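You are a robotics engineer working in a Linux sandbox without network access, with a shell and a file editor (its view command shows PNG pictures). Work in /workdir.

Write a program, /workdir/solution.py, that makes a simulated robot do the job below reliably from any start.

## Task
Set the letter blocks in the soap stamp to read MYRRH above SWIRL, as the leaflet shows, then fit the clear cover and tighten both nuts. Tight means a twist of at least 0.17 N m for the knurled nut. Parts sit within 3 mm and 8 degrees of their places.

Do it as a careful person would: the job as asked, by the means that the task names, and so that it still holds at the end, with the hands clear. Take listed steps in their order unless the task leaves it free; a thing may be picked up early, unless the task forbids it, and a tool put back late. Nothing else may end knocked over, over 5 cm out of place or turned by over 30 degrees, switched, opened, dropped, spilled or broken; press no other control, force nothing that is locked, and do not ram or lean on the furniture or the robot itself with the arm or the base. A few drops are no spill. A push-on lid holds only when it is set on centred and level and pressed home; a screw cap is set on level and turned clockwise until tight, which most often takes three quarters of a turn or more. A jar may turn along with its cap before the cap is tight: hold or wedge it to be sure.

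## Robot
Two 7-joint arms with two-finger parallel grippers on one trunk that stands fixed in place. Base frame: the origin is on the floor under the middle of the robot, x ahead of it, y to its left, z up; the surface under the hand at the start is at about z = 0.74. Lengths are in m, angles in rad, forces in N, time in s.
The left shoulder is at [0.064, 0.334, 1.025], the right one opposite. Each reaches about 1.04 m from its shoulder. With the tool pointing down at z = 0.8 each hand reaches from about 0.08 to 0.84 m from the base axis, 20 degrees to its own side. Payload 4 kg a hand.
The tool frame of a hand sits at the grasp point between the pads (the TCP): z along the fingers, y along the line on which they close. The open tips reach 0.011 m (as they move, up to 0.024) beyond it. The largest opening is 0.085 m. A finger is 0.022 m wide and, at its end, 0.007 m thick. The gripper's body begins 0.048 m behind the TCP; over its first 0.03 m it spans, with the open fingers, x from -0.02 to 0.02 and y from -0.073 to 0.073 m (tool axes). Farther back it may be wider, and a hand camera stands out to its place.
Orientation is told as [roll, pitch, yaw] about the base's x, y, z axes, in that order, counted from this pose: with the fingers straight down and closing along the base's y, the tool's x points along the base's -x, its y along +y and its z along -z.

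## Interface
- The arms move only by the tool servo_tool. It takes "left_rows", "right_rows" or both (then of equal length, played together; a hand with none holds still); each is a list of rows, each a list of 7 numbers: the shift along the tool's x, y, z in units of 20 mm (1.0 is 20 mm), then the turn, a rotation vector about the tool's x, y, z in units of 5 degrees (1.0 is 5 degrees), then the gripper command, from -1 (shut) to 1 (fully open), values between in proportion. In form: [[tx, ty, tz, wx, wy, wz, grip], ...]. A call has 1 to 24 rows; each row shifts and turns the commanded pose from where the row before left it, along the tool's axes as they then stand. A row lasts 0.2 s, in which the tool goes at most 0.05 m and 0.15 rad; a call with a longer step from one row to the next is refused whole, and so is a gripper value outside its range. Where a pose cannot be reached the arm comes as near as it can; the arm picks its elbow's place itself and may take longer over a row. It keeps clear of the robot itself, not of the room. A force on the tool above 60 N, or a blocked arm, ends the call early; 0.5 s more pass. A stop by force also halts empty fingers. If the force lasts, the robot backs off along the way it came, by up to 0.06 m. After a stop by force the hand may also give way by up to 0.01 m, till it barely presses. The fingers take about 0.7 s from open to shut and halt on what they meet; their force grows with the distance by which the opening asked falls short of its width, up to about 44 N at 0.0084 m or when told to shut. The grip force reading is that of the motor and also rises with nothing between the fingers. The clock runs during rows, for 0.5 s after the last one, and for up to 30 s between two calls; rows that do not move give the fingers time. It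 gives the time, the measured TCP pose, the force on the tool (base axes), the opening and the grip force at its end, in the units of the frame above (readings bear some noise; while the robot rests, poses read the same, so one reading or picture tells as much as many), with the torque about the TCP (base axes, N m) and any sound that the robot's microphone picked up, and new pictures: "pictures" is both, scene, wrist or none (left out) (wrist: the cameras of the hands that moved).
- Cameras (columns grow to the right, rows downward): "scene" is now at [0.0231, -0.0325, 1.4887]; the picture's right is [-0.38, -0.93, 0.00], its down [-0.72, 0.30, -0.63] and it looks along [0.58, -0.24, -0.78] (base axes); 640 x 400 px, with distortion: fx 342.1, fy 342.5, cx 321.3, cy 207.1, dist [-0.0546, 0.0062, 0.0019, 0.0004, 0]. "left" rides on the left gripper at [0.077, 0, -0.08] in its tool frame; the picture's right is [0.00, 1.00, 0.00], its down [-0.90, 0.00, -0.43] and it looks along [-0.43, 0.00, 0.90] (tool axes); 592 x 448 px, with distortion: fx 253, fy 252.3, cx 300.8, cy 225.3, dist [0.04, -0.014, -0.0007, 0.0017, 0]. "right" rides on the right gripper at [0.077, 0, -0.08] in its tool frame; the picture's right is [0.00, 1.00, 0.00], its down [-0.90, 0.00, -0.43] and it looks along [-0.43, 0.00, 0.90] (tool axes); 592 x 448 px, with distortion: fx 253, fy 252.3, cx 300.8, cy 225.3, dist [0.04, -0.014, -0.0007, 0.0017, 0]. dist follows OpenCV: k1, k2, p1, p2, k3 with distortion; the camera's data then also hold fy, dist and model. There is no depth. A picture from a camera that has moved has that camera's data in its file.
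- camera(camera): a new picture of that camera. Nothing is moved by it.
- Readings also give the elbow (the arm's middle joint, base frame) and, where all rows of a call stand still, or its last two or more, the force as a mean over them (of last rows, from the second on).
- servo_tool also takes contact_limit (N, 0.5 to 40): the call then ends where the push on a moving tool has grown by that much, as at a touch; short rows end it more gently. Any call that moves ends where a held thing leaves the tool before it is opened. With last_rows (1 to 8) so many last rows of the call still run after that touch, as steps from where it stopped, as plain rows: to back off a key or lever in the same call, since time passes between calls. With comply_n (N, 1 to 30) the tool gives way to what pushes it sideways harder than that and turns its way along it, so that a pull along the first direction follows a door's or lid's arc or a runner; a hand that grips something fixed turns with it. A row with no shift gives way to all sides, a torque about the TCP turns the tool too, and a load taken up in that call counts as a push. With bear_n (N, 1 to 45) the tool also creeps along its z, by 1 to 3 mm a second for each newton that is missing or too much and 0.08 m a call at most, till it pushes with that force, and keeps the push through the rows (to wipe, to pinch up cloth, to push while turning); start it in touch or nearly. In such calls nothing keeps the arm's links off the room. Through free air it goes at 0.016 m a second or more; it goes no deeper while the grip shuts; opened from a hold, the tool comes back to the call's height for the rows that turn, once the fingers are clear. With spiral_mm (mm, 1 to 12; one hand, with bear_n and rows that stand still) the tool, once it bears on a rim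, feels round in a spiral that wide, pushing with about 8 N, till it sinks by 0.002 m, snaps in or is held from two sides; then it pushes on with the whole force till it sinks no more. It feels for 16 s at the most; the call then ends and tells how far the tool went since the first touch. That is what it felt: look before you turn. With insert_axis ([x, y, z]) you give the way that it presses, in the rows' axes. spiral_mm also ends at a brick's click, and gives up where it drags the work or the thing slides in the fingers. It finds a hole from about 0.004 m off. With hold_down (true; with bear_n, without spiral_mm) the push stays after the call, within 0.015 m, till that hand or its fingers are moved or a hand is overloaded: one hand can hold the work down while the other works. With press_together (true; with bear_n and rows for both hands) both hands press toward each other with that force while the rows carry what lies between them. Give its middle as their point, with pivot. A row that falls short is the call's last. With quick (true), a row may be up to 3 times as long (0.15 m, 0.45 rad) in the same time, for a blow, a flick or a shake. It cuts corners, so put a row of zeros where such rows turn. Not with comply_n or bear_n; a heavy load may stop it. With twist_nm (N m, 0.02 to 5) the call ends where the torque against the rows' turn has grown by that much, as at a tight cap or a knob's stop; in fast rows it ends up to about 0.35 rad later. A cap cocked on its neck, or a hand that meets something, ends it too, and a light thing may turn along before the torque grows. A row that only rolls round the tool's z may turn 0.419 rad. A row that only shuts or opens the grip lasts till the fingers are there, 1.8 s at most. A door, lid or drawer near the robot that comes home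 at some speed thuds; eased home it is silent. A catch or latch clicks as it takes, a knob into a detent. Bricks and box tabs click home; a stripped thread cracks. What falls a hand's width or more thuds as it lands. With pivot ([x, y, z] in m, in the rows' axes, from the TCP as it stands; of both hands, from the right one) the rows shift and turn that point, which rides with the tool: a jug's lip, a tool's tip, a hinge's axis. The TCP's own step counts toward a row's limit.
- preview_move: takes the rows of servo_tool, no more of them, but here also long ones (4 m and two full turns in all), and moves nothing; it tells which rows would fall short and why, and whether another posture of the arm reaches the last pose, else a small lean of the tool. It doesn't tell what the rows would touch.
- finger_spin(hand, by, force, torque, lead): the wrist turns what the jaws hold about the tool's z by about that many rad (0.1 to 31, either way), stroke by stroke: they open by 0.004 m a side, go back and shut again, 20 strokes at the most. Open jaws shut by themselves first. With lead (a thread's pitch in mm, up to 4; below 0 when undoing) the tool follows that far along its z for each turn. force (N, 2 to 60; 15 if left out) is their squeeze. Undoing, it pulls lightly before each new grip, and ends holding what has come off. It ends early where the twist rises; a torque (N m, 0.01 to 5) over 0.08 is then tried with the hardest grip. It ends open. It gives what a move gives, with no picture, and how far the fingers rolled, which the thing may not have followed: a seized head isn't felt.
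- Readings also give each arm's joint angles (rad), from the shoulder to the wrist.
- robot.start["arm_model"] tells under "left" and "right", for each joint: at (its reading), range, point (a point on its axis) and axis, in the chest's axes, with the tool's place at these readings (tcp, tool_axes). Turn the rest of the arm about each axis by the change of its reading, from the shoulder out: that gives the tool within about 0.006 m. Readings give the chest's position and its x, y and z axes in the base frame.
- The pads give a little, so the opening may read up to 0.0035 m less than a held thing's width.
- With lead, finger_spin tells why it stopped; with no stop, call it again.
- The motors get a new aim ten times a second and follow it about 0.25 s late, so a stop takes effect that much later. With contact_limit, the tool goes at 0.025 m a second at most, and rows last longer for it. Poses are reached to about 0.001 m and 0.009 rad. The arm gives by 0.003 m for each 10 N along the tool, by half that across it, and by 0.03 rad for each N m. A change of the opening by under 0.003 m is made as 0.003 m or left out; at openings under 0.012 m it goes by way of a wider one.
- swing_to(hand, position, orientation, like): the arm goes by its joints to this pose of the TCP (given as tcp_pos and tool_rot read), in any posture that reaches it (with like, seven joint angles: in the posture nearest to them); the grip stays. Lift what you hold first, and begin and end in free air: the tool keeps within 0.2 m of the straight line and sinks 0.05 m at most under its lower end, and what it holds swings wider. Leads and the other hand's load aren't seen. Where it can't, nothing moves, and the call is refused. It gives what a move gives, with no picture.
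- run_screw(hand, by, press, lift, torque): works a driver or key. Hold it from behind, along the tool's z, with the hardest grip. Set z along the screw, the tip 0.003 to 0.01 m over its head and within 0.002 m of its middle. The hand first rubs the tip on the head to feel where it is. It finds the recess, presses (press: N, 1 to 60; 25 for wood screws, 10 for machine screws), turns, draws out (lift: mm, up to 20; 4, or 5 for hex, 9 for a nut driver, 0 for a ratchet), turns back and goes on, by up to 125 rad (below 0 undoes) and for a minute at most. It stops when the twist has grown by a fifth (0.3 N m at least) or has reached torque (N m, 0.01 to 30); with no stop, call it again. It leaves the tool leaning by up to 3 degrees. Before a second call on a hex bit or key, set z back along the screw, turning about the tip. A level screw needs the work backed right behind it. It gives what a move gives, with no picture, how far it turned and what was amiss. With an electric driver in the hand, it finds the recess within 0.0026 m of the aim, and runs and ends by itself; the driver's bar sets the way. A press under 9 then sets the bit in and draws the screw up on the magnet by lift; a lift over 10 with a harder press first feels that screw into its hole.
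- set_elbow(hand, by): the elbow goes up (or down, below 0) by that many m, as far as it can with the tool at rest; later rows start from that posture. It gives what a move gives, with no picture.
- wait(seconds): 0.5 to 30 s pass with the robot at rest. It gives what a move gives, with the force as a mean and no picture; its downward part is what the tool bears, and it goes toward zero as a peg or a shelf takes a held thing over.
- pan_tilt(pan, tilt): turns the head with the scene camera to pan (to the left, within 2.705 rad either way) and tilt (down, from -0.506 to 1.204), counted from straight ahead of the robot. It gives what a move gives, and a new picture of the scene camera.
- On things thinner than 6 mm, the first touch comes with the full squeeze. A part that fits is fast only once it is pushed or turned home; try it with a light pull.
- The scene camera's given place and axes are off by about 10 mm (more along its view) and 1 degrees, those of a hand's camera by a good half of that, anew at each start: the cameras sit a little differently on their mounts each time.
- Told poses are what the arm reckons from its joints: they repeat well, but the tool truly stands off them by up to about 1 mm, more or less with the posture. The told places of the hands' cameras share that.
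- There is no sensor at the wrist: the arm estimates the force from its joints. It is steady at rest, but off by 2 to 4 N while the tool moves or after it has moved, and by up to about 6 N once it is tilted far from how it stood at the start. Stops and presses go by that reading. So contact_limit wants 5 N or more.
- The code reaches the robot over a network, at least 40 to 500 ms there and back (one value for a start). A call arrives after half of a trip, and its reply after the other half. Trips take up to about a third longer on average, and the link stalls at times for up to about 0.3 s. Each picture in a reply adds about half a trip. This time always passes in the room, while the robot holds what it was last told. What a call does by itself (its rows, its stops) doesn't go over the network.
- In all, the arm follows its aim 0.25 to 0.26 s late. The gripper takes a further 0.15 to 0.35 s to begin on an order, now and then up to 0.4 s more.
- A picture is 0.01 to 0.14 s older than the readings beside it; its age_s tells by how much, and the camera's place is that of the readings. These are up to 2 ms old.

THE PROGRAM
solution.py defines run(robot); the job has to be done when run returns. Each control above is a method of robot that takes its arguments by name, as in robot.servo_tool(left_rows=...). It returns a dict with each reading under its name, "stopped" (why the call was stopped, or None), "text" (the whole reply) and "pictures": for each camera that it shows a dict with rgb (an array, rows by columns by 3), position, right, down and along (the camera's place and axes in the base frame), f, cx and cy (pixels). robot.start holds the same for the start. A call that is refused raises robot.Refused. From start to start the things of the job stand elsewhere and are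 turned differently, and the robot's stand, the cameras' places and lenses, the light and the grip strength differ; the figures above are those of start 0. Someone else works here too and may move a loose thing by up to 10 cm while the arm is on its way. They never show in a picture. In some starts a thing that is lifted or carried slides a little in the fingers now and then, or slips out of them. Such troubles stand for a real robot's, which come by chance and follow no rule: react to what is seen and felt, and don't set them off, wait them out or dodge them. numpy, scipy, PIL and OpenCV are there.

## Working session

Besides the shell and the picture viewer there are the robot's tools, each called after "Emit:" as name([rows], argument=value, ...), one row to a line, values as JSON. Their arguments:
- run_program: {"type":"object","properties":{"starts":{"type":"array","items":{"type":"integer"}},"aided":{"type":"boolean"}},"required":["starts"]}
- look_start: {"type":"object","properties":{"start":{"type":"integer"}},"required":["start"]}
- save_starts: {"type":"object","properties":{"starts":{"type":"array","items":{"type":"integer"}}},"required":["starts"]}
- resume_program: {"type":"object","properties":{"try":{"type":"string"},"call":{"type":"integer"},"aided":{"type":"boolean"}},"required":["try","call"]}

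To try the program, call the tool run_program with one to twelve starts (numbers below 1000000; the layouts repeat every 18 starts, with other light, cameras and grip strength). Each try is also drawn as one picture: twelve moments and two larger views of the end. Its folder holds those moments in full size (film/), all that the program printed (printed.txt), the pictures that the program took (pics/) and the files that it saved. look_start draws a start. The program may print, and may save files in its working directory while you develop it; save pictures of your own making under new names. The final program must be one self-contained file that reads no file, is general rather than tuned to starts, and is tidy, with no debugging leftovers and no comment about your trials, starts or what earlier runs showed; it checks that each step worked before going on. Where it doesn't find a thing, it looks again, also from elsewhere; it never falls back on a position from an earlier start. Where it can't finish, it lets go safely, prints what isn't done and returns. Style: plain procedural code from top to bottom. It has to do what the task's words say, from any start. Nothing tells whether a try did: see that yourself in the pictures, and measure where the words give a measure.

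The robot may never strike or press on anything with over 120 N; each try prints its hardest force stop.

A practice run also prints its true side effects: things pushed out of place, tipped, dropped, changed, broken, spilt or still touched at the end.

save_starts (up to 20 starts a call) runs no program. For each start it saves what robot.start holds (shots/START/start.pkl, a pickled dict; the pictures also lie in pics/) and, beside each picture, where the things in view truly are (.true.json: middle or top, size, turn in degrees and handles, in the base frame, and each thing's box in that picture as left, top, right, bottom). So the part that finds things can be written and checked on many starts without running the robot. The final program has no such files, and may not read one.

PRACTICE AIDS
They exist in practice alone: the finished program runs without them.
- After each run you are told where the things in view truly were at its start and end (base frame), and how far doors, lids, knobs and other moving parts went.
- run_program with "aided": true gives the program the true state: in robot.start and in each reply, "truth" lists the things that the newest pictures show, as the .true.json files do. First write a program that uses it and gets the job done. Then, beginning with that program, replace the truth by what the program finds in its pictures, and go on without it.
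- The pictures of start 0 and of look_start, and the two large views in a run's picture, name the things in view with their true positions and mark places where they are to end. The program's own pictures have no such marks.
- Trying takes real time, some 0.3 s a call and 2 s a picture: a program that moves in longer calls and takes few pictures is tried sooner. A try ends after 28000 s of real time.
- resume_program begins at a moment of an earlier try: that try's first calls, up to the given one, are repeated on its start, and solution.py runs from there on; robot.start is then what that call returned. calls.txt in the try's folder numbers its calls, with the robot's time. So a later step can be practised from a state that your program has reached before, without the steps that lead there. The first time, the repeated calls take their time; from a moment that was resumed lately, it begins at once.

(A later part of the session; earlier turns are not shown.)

View /tmp/v.png

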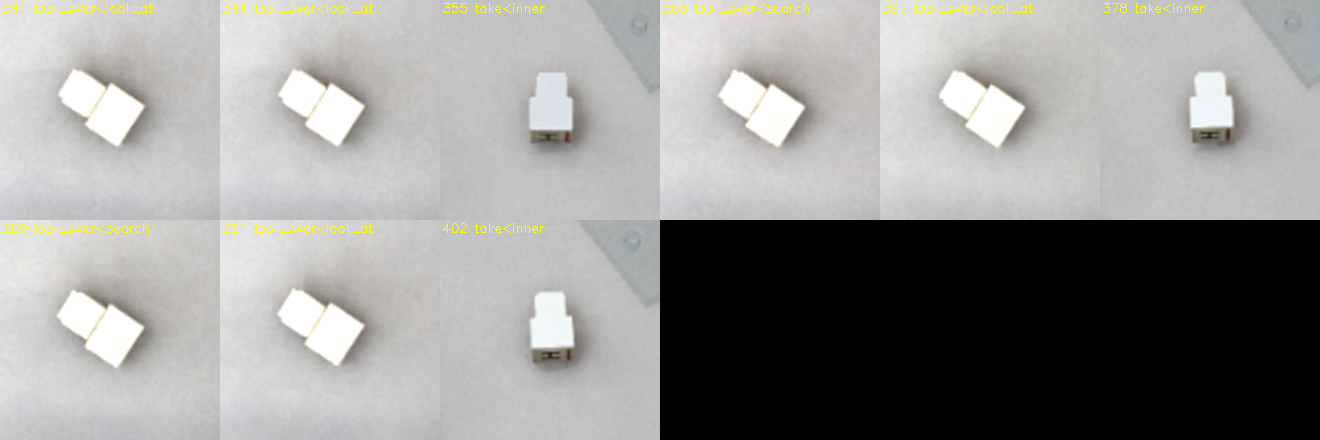

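```bash
cd /workdir; wc -l src/p?.py dev/*.py | tail -50; cat src/p1.py src/p2.py
```

```text
    11 dev/e7.py
    21 dev/e8.py
    28 dev/e9.py
     6 dev/ed.py
    27 dev/hold.py
    38 dev/inhand.py
    24 dev/lay.py
    15 dev/lv.py
    41 dev/m1.py
    18 dev/m2.py
    30 dev/m3.py
     9 dev/mont.py
    17 dev/res.py
    10 dev/sumr.py
    11 dev/t1.py
    15 dev/t10.py
    20 dev/t11.py
    30 dev/t12.py
    16 dev/t13.py
    10 dev/t14.py
    12 dev/t15.py
     8 dev/t16.py
     9 dev/t17.py
    22 dev/t18.py
    18 dev/t19.py
     9 dev/t2.py
    34 dev/t20.py
    17 dev/t21.py
     9 dev/t22.py
    17 dev/t23.py
    14 dev/t24.py
     8 dev/t25.py
    19 dev/t26.py
     8 dev/t27.py
    13 dev/t28.py
    11 dev/t29.py
    16 dev/t3.py
    37 dev/t4.py
    51 dev/t5.py
    29 dev/t6.py
    16 dev/t7.py
    23 dev/t8.py
    16 dev/t9.py
     9 dev/tab.py
    87 dev/trace.py
    35 dev/vis.py
    35 dev/x1.py
    26 dev/x2.py
    14 dev/x_torque.py
  3516 total
"""Sets the soap stamp to MYRRH above SWIRL, fits the clear cover and tightens both nuts.

The right hand does the work and looks with its own camera; the left hand steadies the stamp.
Lengths are in metres and angles in radians, unless a name or comment says millimetres.
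A place is a pair (origin, rotation matrix) in the base frame.
"""
import functools
import itertools
import math
from collections import Counter
from types import SimpleNamespace

import cv2
import numpy as np
from scipy.ndimage import gaussian_filter1d, grey_erosion, map_coordinates
from scipy.optimize import least_squares
from scipy.spatial.transform import Rotation

MM = 0.001
UP = np.array([0.0, 0.0, 1.0])
TEXT = "MYRRHSWIRL"
TABLE, RACK_TOP, SPARE_TOP, SAFE_HEIGHT = 0.74, 0.756, 0.774, 0.81

# The stamp body: origin in the middle of its top face, x along the lines of text.
BODY_LENGTH, BODY_WIDTH, BODY_HEIGHT = 144 * MM, 70 * MM, 18 * MM
SOCKET_LENGTH, SOCKET_WIDTH = 12.4 * MM, 14.4 * MM
SOCKETS = np.array([[(i % 5 - 2) * 16.5, 18 if i < 5 else -18, 0] for i in range(10)]) * MM
STUDS = np.array([[-58, 0, 0], [58, 0, 0]]) * MM
COLLAR_HEIGHT, STUD_HEIGHT = 16 * MM, 37 * MM
COVER_SEAT, NUT_START, NUT_SEAT = 23 * MM, 46.5 * MM, 41 * MM

# A letter block: origin in the middle of its lettered top, x along the line of text.
HEAD_LENGTH, HEAD_WIDTH, HEAD_HEIGHT, BLOCK_HEIGHT = 15 * MM, 18 * MM, 16 * MM, 28.5 * MM
SHANK_LENGTH, SHANK_WIDTH, SHANK_END = 11 * MM, 13 * MM, 27 * MM

# The letters on the blocks, spares included, each as one stroke of a pen (millimetres).
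STROKES = {
    "A": [(-3.0, -2.4), (0.1, 5.0), (3.2, -2.4), (2.1, -0.3), (-2.1, -0.3)],
    "E": [(2.8, 4.6), (-2.2, 4.6), (-2.2, 1.3), (2.4, 1.3), (-2.2, 1.3), (-2.2, -2.2), (3.0, -2.2)],
    "H": [(-2.7, 4.6), (-2.7, -2.3), (-2.7, 1.3), (2.7, 1.3), (2.7, 4.6), (2.7, -2.3)],
    "I": [(0.0, 4.5), (0.0, -2.3)],
    "L": [(-2.0, 4.5), (-2.0, -2.3), (2.5, -2.3)],
    "M": [(-3.5, -2.4), (-3.2, 4.8), (0.0, -2.1), (3.2, 4.8), (3.5, -2.4)],
    "N": [(-2.7, -2.3), (-2.7, 4.7), (2.7, -2.5), (2.7, 4.6)],
    "O": [(-1.4, 4.5), (1.4, 4.5), (3.2, 2.8), (3.2, -0.6), (1.3, -2.4), (-1.3, -2.4), (-3.2, -0.6),
          (-3.2, 2.8), (-1.4, 4.5)],
    "R": [(-2.6, -2.4), (-2.6, 4.5), (1.2, 4.5), (2.7, 3.6), (2.9, 2.1), (1.3, 0.7), (-2.6, 0.7),
          (0.5, 0.7), (2.9, -2.5)],
    "S": [(2.3, 4.0), (1.0, 4.7), (-1.3, 4.7), (-2.7, 3.6), (-2.2, 2.0), (2.3, 0.7), (2.7, -1.0),
          (1.3, -2.3), (-1.4, -2.3), (-2.9, -1.2)],
    "T": [(-2.7, 4.5), (2.7, 4.5), (0.0, 4.5), (0.0, -2.4)],
    "U": [(-2.7, 4.5), (-2.7, -1.1), (-1.2, -2.3), (1.2, -2.3), (2.7, -1.1), (2.7, 4.5)],
    "W": [(-4.7, 4.7), (-2.5, -2.6), (0.0, 4.8), (2.5, -2.6), (4.7, 4.7)],
    "Y": [(-2.7, 4.7), (0.0, 0.5), (0.0, -2.3), (0.0, 0.5), (2.7, 4.7)]}
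BAR_OFFSET = 6.7 * MM

# The cover: origin in the middle of the plate's top face, x along its length.
COVER_LENGTH, COVER_WIDTH, COVER_THICKNESS = 144 * MM, 66 * MM, 6 * MM
HANDLE_LENGTH, HANDLE_WIDTH, HANDLE_HEIGHT = 38 * MM, 12 * MM, 24 * MM

# A nut: origin in the middle of its top face.
NUT_RADIUS, BOSS_RADIUS, BORE_RADIUS = 12.3 * MM, 7.5 * MM, 3 * MM
NUT_HEIGHT, KNURL_HEIGHT = 16 * MM, 11 * MM
NUT_PITCH, NUT_TORQUE = 1 * MM, 0.17

# The ways in which a fallen part can rest: how far its top leans toward x, and its turn about its own axis (degrees).
RESTS = {"block": {"face": (90, 90), "side": (90, 0), "top": (180, 0)},
         "nut": {"cone": (46, 0), "rim": (90, 0), "top": (180, 0)},
         "cover": {}}
MATERIAL = {"block": "cream", "nut": "dark", "cover": "wood"}

LEAFLET_LEAN = math.radians(30)

FINGERS_DOWN = np.diag([-1.0, 1.0, -1.0])
CAMERA_MOUNT = [0.077, 0, -0.08]
FULL_OPENING, SPIN_SWEEP = 0.085, 2.5
UPPER_ARM, FOREARM, WRIST_TO_TCP = 0.4208, 0.3143, 0.3095

state = SimpleNamespace()


class Mishap(Exception):
    """A step went wrong and has to be begun again."""


class GiveUp(Exception):
    """The job cannot be finished."""


# ---------------------------------------------------------------- geometry

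def about_z(angle):
    return Rotation.from_rotvec(angle * UP).as_matrix()


def about_y(angle):
    return Rotation.from_rotvec([0, angle, 0]).as_matrix()


def turns_round(count):
    return np.arange(count) * 2 * math.pi / count


def wrap(angle):
    return (angle + math.pi) % (2 * math.pi) - math.pi


def heading(vector):
    return math.atan2(vector[1], vector[0])


def flat_distance(a, b):
    return math.hypot(a[0] - b[0], a[1] - b[1])


def turn_between(first, second):
    return Rotation.from_matrix(second @ first.T).as_rotvec()


def to_base(place, points):
    return place[0] + np.asarray(points) @ place[1].T


def to_local(place, points):
    return (np.asarray(points) - place[0]) @ place[1]


def within(outer, inner):
    """A place given in the axes of the place outer, as a place in the base frame."""
    return to_base(outer, inner[0]), outer[1] @ inner[1]


def inverse(place):
    return -place[0] @ place[1], place[1].T


def apart(first, second):
    """The distance and the angle between two places."""
    return np.linalg.norm(first[0] - second[0]), np.linalg.norm(turn_between(first[1], second[1]))


def level_place(x, y, z, yaw):
    return np.array([x, y, z]), about_z(yaw)


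def raised(place, height):
    return place[0] + height * UP, place[1]


def drawn_back(tool, distance):
    return tool[0] - distance * tool[1][:, 2], tool[1]


def tool_frame(yaw, lean=0.0):
    """Fingers down with the camera behind them as seen along yaw; a lean above 0 lifts the camera."""
    return about_z(yaw) @ about_y(lean) @ FINGERS_DOWN


def yaw_and_lean(rotation):
    """The inverse of tool_frame."""
    return heading(rotation[:, 1]) - math.pi / 2, math.atan2(rotation[2, 0], -rotation[2, 2])


def box(xs, ys, zs):
    return np.array(list(itertools.product(xs, ys, zs)), float)


def drum(radius, zs, sides=24):
    return np.array([[radius * math.cos(a), radius * math.sin(a), z] for a in turns_round(sides) for z in zs])


# ---------------------------------------------------------------- the arms

def height_error(hand="right"):
    """By how much the hand's position reads too high. This is known only for the right hand."""
    return UP * (state.errors[6] if hand == "right" else 0.0)


def tool_place(hand="right"):
    rotation = Rotation.from_euler("xyz", state.reading[hand + "_tool_rot"]).as_matrix()
    return state.reading[hand + "_tcp_pos"] - height_error(hand), rotation @ FINGERS_DOWN


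def joints(hand):
    return np.array(state.reading[hand + "_joint angles"])


def opening(hand="right"):
    return state.reading[hand + "_width"]


def tip_reach(width):
    """How far the finger tips stand beyond the TCP at this opening."""
    return 0.0105 + math.sqrt(0.0571 ** 2 - (0.0376 - (FULL_OPENING - width) / 2) ** 2) - 0.0433


def shoulder(hand):
    return state.chest + state.arms[hand]["point"][1]


def forward_kinematics(hand, angles):
    """The tool's place, and a point on and the axis of each joint."""
    arm = state.arms[hand]
    turns = Rotation.from_rotvec(arm["axis"] * (angles - arm["at"])[:, None]).as_matrix()
    rotation, shift, points, axes = np.eye(3), state.chest, [], []
    for turn, point, axis in zip(turns, arm["point"], arm["axis"]):
        points.append(shift + rotation @ point)
        axes.append(rotation @ axis)
        shift = shift + rotation @ (point - turn @ point)
        rotation = rotation @ turn
    place = shift + rotation @ arm["tcp"], rotation @ arm["tool_axes"].T
    return place, np.array(points), np.array(axes)


def inverse_kinematics(hand, place, swivel):
    """Elbow-up joint angles for the tool's place with joint 3 at swivel, or None."""
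    wrist = place[0] - WRIST_TO_TCP * place[1][:, 2] - shoulder(hand)
    reach = np.linalg.norm(wrist)
    if not 0.24 < reach < UPPER_ARM + FOREARM - 0.008:
        return None
    bend = math.acos((reach ** 2 - UPPER_ARM ** 2 - FOREARM ** 2) / (2 * UPPER_ARM * FOREARM))
    tilt = math.acos(wrist[2] / reach) - math.atan2(FOREARM * math.sin(bend),
                                                    UPPER_ARM + FOREARM * math.cos(bend))
    azimuth = heading(wrist) if hand == "right" else -heading(wrist)
    angles = np.array([azimuth, tilt, 0, bend, 0, max(0.3, math.pi - tilt - bend), 0])
    reached, _, axes = forward_kinematics(hand, angles)
    angles[6] = turn_between(reached[1], place[1]) @ axes[6]
    for _ in range(40):
        reached, points, axes = forward_kinematics(hand, angles)
        error = np.r_[place[0] - reached[0], turn_between(reached[1], place[1]), swivel - angles[2]]
        if np.abs(error).max() < 1e-4:
            return wrap(angles)
        jacobian = np.vstack([np.cross(axes, reached[0] - points).T, axes.T, np.eye(7)[2]])
        step = np.linalg.solve(jacobian.T @ jacobian + 1e-6 * np.eye(7), jacobian.T @ error)
        angles = angles + step * min(1.0, 0.4 / np.abs(step).max())
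    return None


def posture_ok(hand, angles):
    """Within the joints' ranges, with the elbow up and not out toward the shelves at the side."""
    if angles is None:
        return False
    limits = state.arms[hand]["range"]
    margin = np.array([0.1, 0.1, 0.1, 0.06, 0.15, 0.1, 0.15])
    if (angles < limits[:, 0] + margin).any() or (angles > limits[:, 1] - margin).any():
        return False
    elbow = forward_kinematics(hand, angles)[1][3]
    return abs(elbow[1]) < 0.39 + 1.5 * max(0.0, elbow[0] - 0.3) and abs(angles[5]) > 0.15


def wrist_stays_bent(place):
    """Whether the right wrist is far from straight at this place. Near to that, rows swing the elbow far out."""
    angles = inverse_kinematics("right", place, 0.0)
    return angles is not None and math.cos(angles[4]) * math.sin(angles[5]) > 0.15


def find_posture(hand, places):
    """Joint angles for the first of these places from which the others can be reached too."""
    for swivel in (0.3, 0.6, 0.0, 0.9, -0.3, 1.2):
        first = inverse_kinematics(hand, places[0], swivel)
        if not posture_ok(hand, first):
            continue
        others = (inverse_kinematics(hand, place, swivel) for place in places[1:])
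        if all(posture_ok(hand, q) and np.abs(q - first).max() < 1.0 for q in others):
            return first
    return None


def take_reading(reply):
    """Keeps the readings, and notices when the load has left the fingers."""
    state.reading = {**state.reading, **reply}
    if state.load and (opening() < state.load.width - 7 * MM or "left the" in (reply["stopped"] or "")):
        state.lost_at, state.load, state.aim["right"] = tool_place()[0], None, tool_place()
        raise Mishap("the part slipped out of the fingers")
    return reply


def servo(hand, rows, **options):
    rows = [[float(value) for value in row] for row in rows]
    return take_reading(state.robot.servo_tool(**{hand + "_rows": rows}, **options))


def still_row(hand):
    return [0, 0, 0, 0, 0, 0, state.grip[hand]]


def set_opening(width, hand="right"):
    state.grip[hand] = min(1.0, 2 * width / FULL_OPENING - 1)
    servo(hand, [still_row(hand)])


def rows_between(first, second, step):
    """The equal shifts and turns, each in the tool's own axes, that lead from one place to another."""
    shift = to_local(first, second[0])
    turn = Rotation.from_matrix(first[1].T @ second[1]).as_rotvec()
    count = max(1, math.ceil(np.linalg.norm(shift) / step), math.ceil(np.linalg.norm(turn) / 0.13))
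    turned = Rotation.from_rotvec(np.outer(np.arange(count) / count, turn)).as_matrix()
    return [[*(shift @ axes / count / 0.02), *(np.degrees(turn / count) / 5)] for axes in turned]


def glide(*places, hand="right", step=0.015, **options):
    """Moves the tool on straight lines through these places. True if it was not stopped."""
    rows = [row + [state.grip[hand]] for first, second in zip([state.aim[hand], *places], places)
            for row in rows_between(first, second, step)]
    for first in range(0, len(rows), 24):
        if servo(hand, rows[first:first + 24], **options)["stopped"]:
            state.aim[hand] = tool_place(hand)
            return False
    state.aim[hand] = places[-1]
    return True


def swing(hand, place, angles):
    """Goes by the joints to this place and posture. True if the tool got there."""
    orientation = Rotation.from_matrix(place[1] @ FINGERS_DOWN).as_euler("xyz")
    try:
        reply = state.robot.swing_to(hand=hand, position=(place[0] + height_error(hand)).tolist(),
                                     orientation=orientation.tolist(), like=angles.tolist())
    except state.robot.Refused as refusal:
        log("swing refused:", refusal)
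        return False
    take_reading(reply)
    arrived = np.linalg.norm(tool_place(hand)[0] - place[0]) < 0.004 and not reply["stopped"]
    state.aim[hand] = place if arrived else tool_place(hand)
    return arrived


def begin(robot):
    start = robot.start
    state.robot, state.reading = robot, dict(start)
    state.chest = np.array(start["chest position"])
    state.arms = {hand: {key: np.array(value, float) for key, value in arm.items()}
                  for hand, arm in start["arm_model"].items()}
    # The errors: the camera's shift and turn on its mount, and by how much the arm's heights read too high.
    state.errors, state.calibrated, state.camera_offsets = np.zeros(7), False, []
    state.aim = {hand: tool_place(hand) for hand in ("left", "right")}
    state.grip = {"left": 1.0, "right": 1.0}
    state.leaflets, state.things = [], []
    state.wood, state.racks = np.zeros((2, *MAP.shape[:2]), np.uint8)
    state.body, state.filled, state.covered, state.nutted = None, [], False, []
    state.load, state.lost_at, state.misses, state.looks_left = None, None, 0, 160


# ---------------------------------------------------------------- pictures

def aim_view(view, errors):
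    """The view with the camera where it truly is, given these errors of its told place."""
    position, axes = view["told"]
    turn = Rotation.from_rotvec(errors[3:6]).as_matrix()
    return {**view, "position": position + axes @ errors[:3] - errors[6] * UP, "axes": axes @ turn}


def make_view(picture, blinds):
    """A picture with its camera and the solids that block its sight; the bare table is 1 in each colour."""
    told_axes = np.stack([picture["right"], picture["down"], picture["along"]], 1)
    view = aim_view({"rgb": picture["rgb"].astype(np.float32), "blinds": blinds,
                     "told": (np.array(picture["position"]), Rotation.from_matrix(told_axes).as_matrix()),
                     "focal": np.array([picture["f"], picture["fy"]]),
                     "centre": np.array([picture["cx"], picture["cy"]]),
                     "dist": np.array(picture["dist"], float)}, state.errors)
    pixels = project(view, plane_grid(0.24, 0.42, 0.004) + [0.55, -0.3, TABLE]).reshape(-1, 2)
    pixels = pixels[in_picture(view, pixels)].astype(int)
    colours = view["rgb"][pixels[:, 1], pixels[:, 0]] if len(pixels) > 200 else view["rgb"].reshape(-1, 3)
    light = colours.mean(1)
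    grey = (np.ptp(colours, axis=1) < 0.25 * light) & (light > 0.5 * np.percentile(light, 80))
    view["rgb"] /= np.median(colours[grey] if grey.any() else colours, axis=0).clip(1)
    return view


def look():
    """A view from the right hand, with the camera's told position brought in line with that of the tool."""
    picture = state.robot.camera(camera="right")["pictures"]["right"]
    state.camera_offsets.append(picture["position"] - to_base(tool_place(), CAMERA_MOUNT) - height_error())
    blinds = [to_base(tool_place(), solid) for solid in finger_solids(opening())]
    if flat_distance(tool_place("left")[0], tool_place()[0]) < 0.2:
        blinds += [to_base(tool_place("left"), solid) for solid in finger_solids(opening("left"))]
    if state.load:
        solids = [to_base(tool_place(), solid) for solid in state.load.solids]
        blinds += solids[:1] if state.load.thing.kind == "cover" else solids
    return make_view({**picture, "position": picture["position"] - np.median(state.camera_offsets, axis=0)}, blinds)


def project(view, points):
    local = (np.asarray(points) - view["position"]) @ view["axes"]
    depth = np.maximum(local[..., 2], 0.005)
    x, y = local[..., 0] / depth, local[..., 1] / depth
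    k1, k2, p1, p2, k3 = view["dist"]
    r2 = np.minimum(x * x + y * y, 3.0)
    radial = 1 + r2 * (k1 + r2 * (k2 + r2 * k3))
    bent = np.stack([x * radial + 2 * p1 * x * y + p2 * (r2 + 2 * x * x),
                     y * radial + 2 * p2 * x * y + p1 * (r2 + 2 * y * y)], -1)
    return bent * view["focal"] + view["centre"]


def on_level(view, pixel, z):
    """Where the ray through this pixel meets the level z."""
    bent = (np.asarray(pixel, float) - view["centre"]) / view["focal"]
    straight = cv2.undistortPoints(bent.reshape(1, 1, 2), np.eye(3), view["dist"]).ravel()
    ray = view["axes"] @ np.r_[straight, 1.0]
    return view["position"] + ray * (z - view["position"][2]) / min(ray[2], -0.05)


def in_picture(view, pixels, margin=2):
    rows, columns = view["rgb"].shape[:2]
    return ((pixels >= margin) & (pixels <= np.array([columns, rows]) - 1 - margin)).all(-1)


def sample(image, pixels):
    return map_coordinates(image, [pixels[..., 1], pixels[..., 0]], order=1, mode="nearest")


def plane_grid(half_length, half_width, cell):
    """Points of the local x-y plane, as the pixels of a picture with x to the right and y up."""
    columns, rows = round(half_length / cell), round(half_width / cell)
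    x, y = np.meshgrid(np.arange(-columns, columns + 1), np.arange(rows, -rows - 1, -1))
    return np.stack([x, y, 0 * x], -1) * cell


def remap(image, pixels):
    return cv2.remap(image, pixels.astype(np.float32), None, cv2.INTER_LINEAR)


def rectify(view, image, points):
    return remap(image, project(view, points))


def smooth(image, sigma):
    return cv2.GaussianBlur(image.astype(np.float32), (0, 0), sigma)


def tealness(view):
    red, green, blue = cv2.split(view["rgb"])
    return smooth((green + blue) / 2 - red, 0.7)


def materials(view):
    """For each material, how much each pixel looks like it, from 0 to 1."""
    if "materials" not in view:
        red, green, blue = cv2.split(smooth(view["rgb"], 0.8))
        light = (red + green + blue) / 3
        warm, ruddy = (red - blue) / (light + 0.1), (red - green) / (light + 0.1)
        grey = ramp(-np.abs(warm), -0.09, -0.05) * ramp(light, 0.45, 0.6) + 1e-3
        relative = light * smooth(grey, 18) / smooth(grey * light, 18).clip(1e-4)
        around = cv2.morphologyEx(np.minimum(light, 1.1), cv2.MORPH_CLOSE, np.ones((61, 61), np.uint8)) + 1e-3
        wood = ramp(ruddy, 0.12, 0.3) * ramp(warm, 0.2, 0.4)
        sallow = ramp(warm - 1.2 * ruddy, 0.03, 0.09) * ramp(warm, 0.07, 0.15) * ramp(light, 0.2, 0.3)
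        bright = ramp(relative, 1.12, 1.28) * ramp(warm, -0.01, 0.02)
        view["materials"] = {
            "teal": ramp(-warm, 0.15, 0.35) * ramp(light, 0.1, 0.2),
            "wood": wood,
            "cream": np.maximum(sallow, bright) * ramp(-ruddy, -0.16, -0.1),
            "dark": ramp(-light / around, -0.7, -0.6) * ramp(-np.maximum(np.abs(warm), np.abs(ruddy)), -0.2, -0.12),
            "darkness": -np.log(view["rgb"].mean(2) + 0.15),
            "paper": ramp(light, 1.0, 1.2) * ramp(warm, 0.0, 0.03) * ramp(-warm, -0.2, -0.14)}
    return view["materials"]


def ramp(values, low, high):
    return ((values - low) / (high - low)).clip(0, 1)


def finger_solids(width):
    """Convex pieces, in the tool frame, that enclose the fingers."""
    tip, inner = tip_reach(width), width / 2
    pad = box((-0.0115, 0.0115), (inner, inner + 0.009), (tip - 0.038, tip))
    link = np.vstack([box((-0.016, 0.016), (inner, inner + 0.024), (tip - 0.05, tip - 0.033)),
                      box((-0.02, 0.02), (0.003, 0.075), (-0.06,))])
    return [pad, link, pad * [1, -1, 1], link * [1, -1, 1]]


def solids_mask(view, solids, grow=0):
    """The pixels that these convex solids cover."""
    mask = np.zeros(view["rgb"].shape[:2], np.uint8)
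    for solid in solids:
        corners = np.round(project(view, solid).clip(-3000, 3000) * 8).astype(np.int32)
        cv2.fillConvexPoly(mask, cv2.convexHull(corners), 1, shift=3)
    return cv2.dilate(mask, np.ones((2 * grow + 1,) * 2, np.uint8))


def hidden_mask(view, solids=()):
    """The pixels behind the fingers, their load or these solids."""
    return solids_mask(view, view["blinds"], 4) | solids_mask(view, solids, 2)


# ---------------------------------------------------------------- fitting outlines to edges

def polygon_marks(corners, spacing, gap=0.0):
    """Points along a closed polygon, gap away from its corners, and its direction at each."""
    points, directions = [], []
    for first, second in zip(corners, np.roll(corners, -1, axis=0)):
        length = np.linalg.norm(second - first)
        count = max(1, round((length - 2 * gap) / spacing))
        along = gap + (np.arange(count) + 0.5) / count * (length - 2 * gap)
        points.append(first + along[:, None] * (second - first) / length)
        directions.append(np.tile((second - first) / length, (count, 1)))
    return np.vstack(points), np.vstack(directions)


def rectangle(length, width):
    return np.array([[1, 1, 0], [-1, 1, 0], [-1, -1, 0], [1, -1, 0]]) * [length / 2, width / 2, 0]


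def join_marks(marks):
    return tuple(np.vstack(part) for part in zip(*marks))


def find_edges(view, image, place, marks, reach, hidden, least_step):
    """For each visible mark, the steepest rise toward its left within reach pixels.

    Gives the marks that have one, its pixel and the normal there, and how many were visible.
    """
    points, directions = marks
    pixels = project(view, to_base(place, points))
    tangents = project(view, to_base(place, points + 1e-4 * directions)) - pixels
    normals = tangents[:, ::-1] * [1, -1] / np.linalg.norm(tangents, axis=1, keepdims=True).clip(1e-9)
    visible = in_picture(view, pixels, reach + 2) & (sample(hidden, pixels) == 0)
    offsets = np.arange(-reach - 0.75, reach + 0.76, 0.25)
    profiles = sample(image, pixels[:, None] + offsets[:, None] * normals[:, None])
    slopes = profiles[:, 6:] - profiles[:, :-6]
    best = slopes.argmax(1)
    found = visible & (best > 0) & (best < slopes.shape[1] - 1) & (slopes.max(1) > least_step)
    near = np.abs(np.arange(slopes.shape[1]) - best[:, None]) <= 4
    weights = (slopes - 0.7 * slopes.max(1, keepdims=True)).clip(0) * near + 1e-12
    shifts = weights @ offsets[3:-3] / weights.sum(1)
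    seen = pixels + shifts[:, None] * normals
    return (points[found], seen[found], normals[found]), int(visible.sum())


def edge_errors(view, place, edges):
    points, seen, normals = edges
    return ((project(view, to_base(place, points)) - seen) * normals).sum(1)


def solve(errors, guess, scale=0.4):
    return least_squares(errors, guess, loss="soft_l1", f_scale=scale, x_scale="jac", max_nfev=30).x


# ---------------------------------------------------------------- the stamp body

def block_solids(place):
    head = box((-HEAD_LENGTH / 2, HEAD_LENGTH / 2), (-HEAD_WIDTH / 2, HEAD_WIDTH / 2), (0, -HEAD_HEIGHT))
    shank = box((-SHANK_LENGTH / 2, SHANK_LENGTH / 2), (-SHANK_WIDTH / 2, SHANK_WIDTH / 2),
                (-HEAD_HEIGHT, -SHANK_END))
    return [to_base(place, head), to_base(place, shank)]


def seat_place(body, slot):
    return to_base(body, SOCKETS[slot] + HEAD_HEIGHT * UP), body[1]


def cover_place(body):
    return raised(body, COVER_SEAT)


def nut_place(body, end, height=NUT_SEAT):
    return to_base(body, STUDS[end] + height * UP), body[1]


def body_marks():
    socket = rectangle(SOCKET_LENGTH, SOCKET_WIDTH)[::-1]
    marks = [polygon_marks(socket + SOCKETS[slot], 2.5 * MM, 1.5 * MM)
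             for slot in range(len(TEXT)) if slot not in state.filled]
    return join_marks(marks + [polygon_marks(rectangle(BODY_LENGTH, BODY_WIDTH), 3 * MM, 3 * MM)])


def body_slab(body, depth):
    return to_base(body, box((-BODY_LENGTH / 2, BODY_LENGTH / 2), (-BODY_WIDTH / 2, BODY_WIDTH / 2), (0, -depth)))


def body_solids(body):
    """What stands up from the body's top face and cannot be seen through."""
    solids = [block_solids(seat_place(body, slot))[0] for slot in state.filled]
    for stud in STUDS:
        solids.append(to_base(body, stud + drum(7.5 * MM, (0, COLLAR_HEIGHT), 12)))
        solids.append(to_base(body, stud + drum(3 * MM, (COLLAR_HEIGHT, STUD_HEIGHT), 8)))
    if state.covered:
        solids.append(cover_solids(cover_place(body))[0])
    return solids + [nut_solids(nut_place(body, end))[0] for end in state.nutted]


def fit_body(view, guess):
    """Refines the body's place on its edges. Gives the place, the share that fits, and the edges."""
    teal, marks = tealness(view), body_marks()
    values = np.r_[guess[0], heading(guess[1][:, 0])]
    height_weight = 1e5 if state.calibrated else 1.0
    for reach in (5, 3, 2, 1.5):
        body = level_place(*values)
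        hidden = hidden_mask(view, body_solids(body))
        edges, visible = find_edges(view, teal, body, marks, reach, hidden, 0.02)
        if len(edges[0]) < 30:
            return guess, 0.0, edges
        values = solve(lambda v: np.r_[edge_errors(view, level_place(*v), edges),
                                       height_weight * (v[2] - guess[0][2])], values)
    body = level_place(*values)
    return body, (np.abs(edge_errors(view, body, edges)) < 0.8).sum() / visible, edges
```

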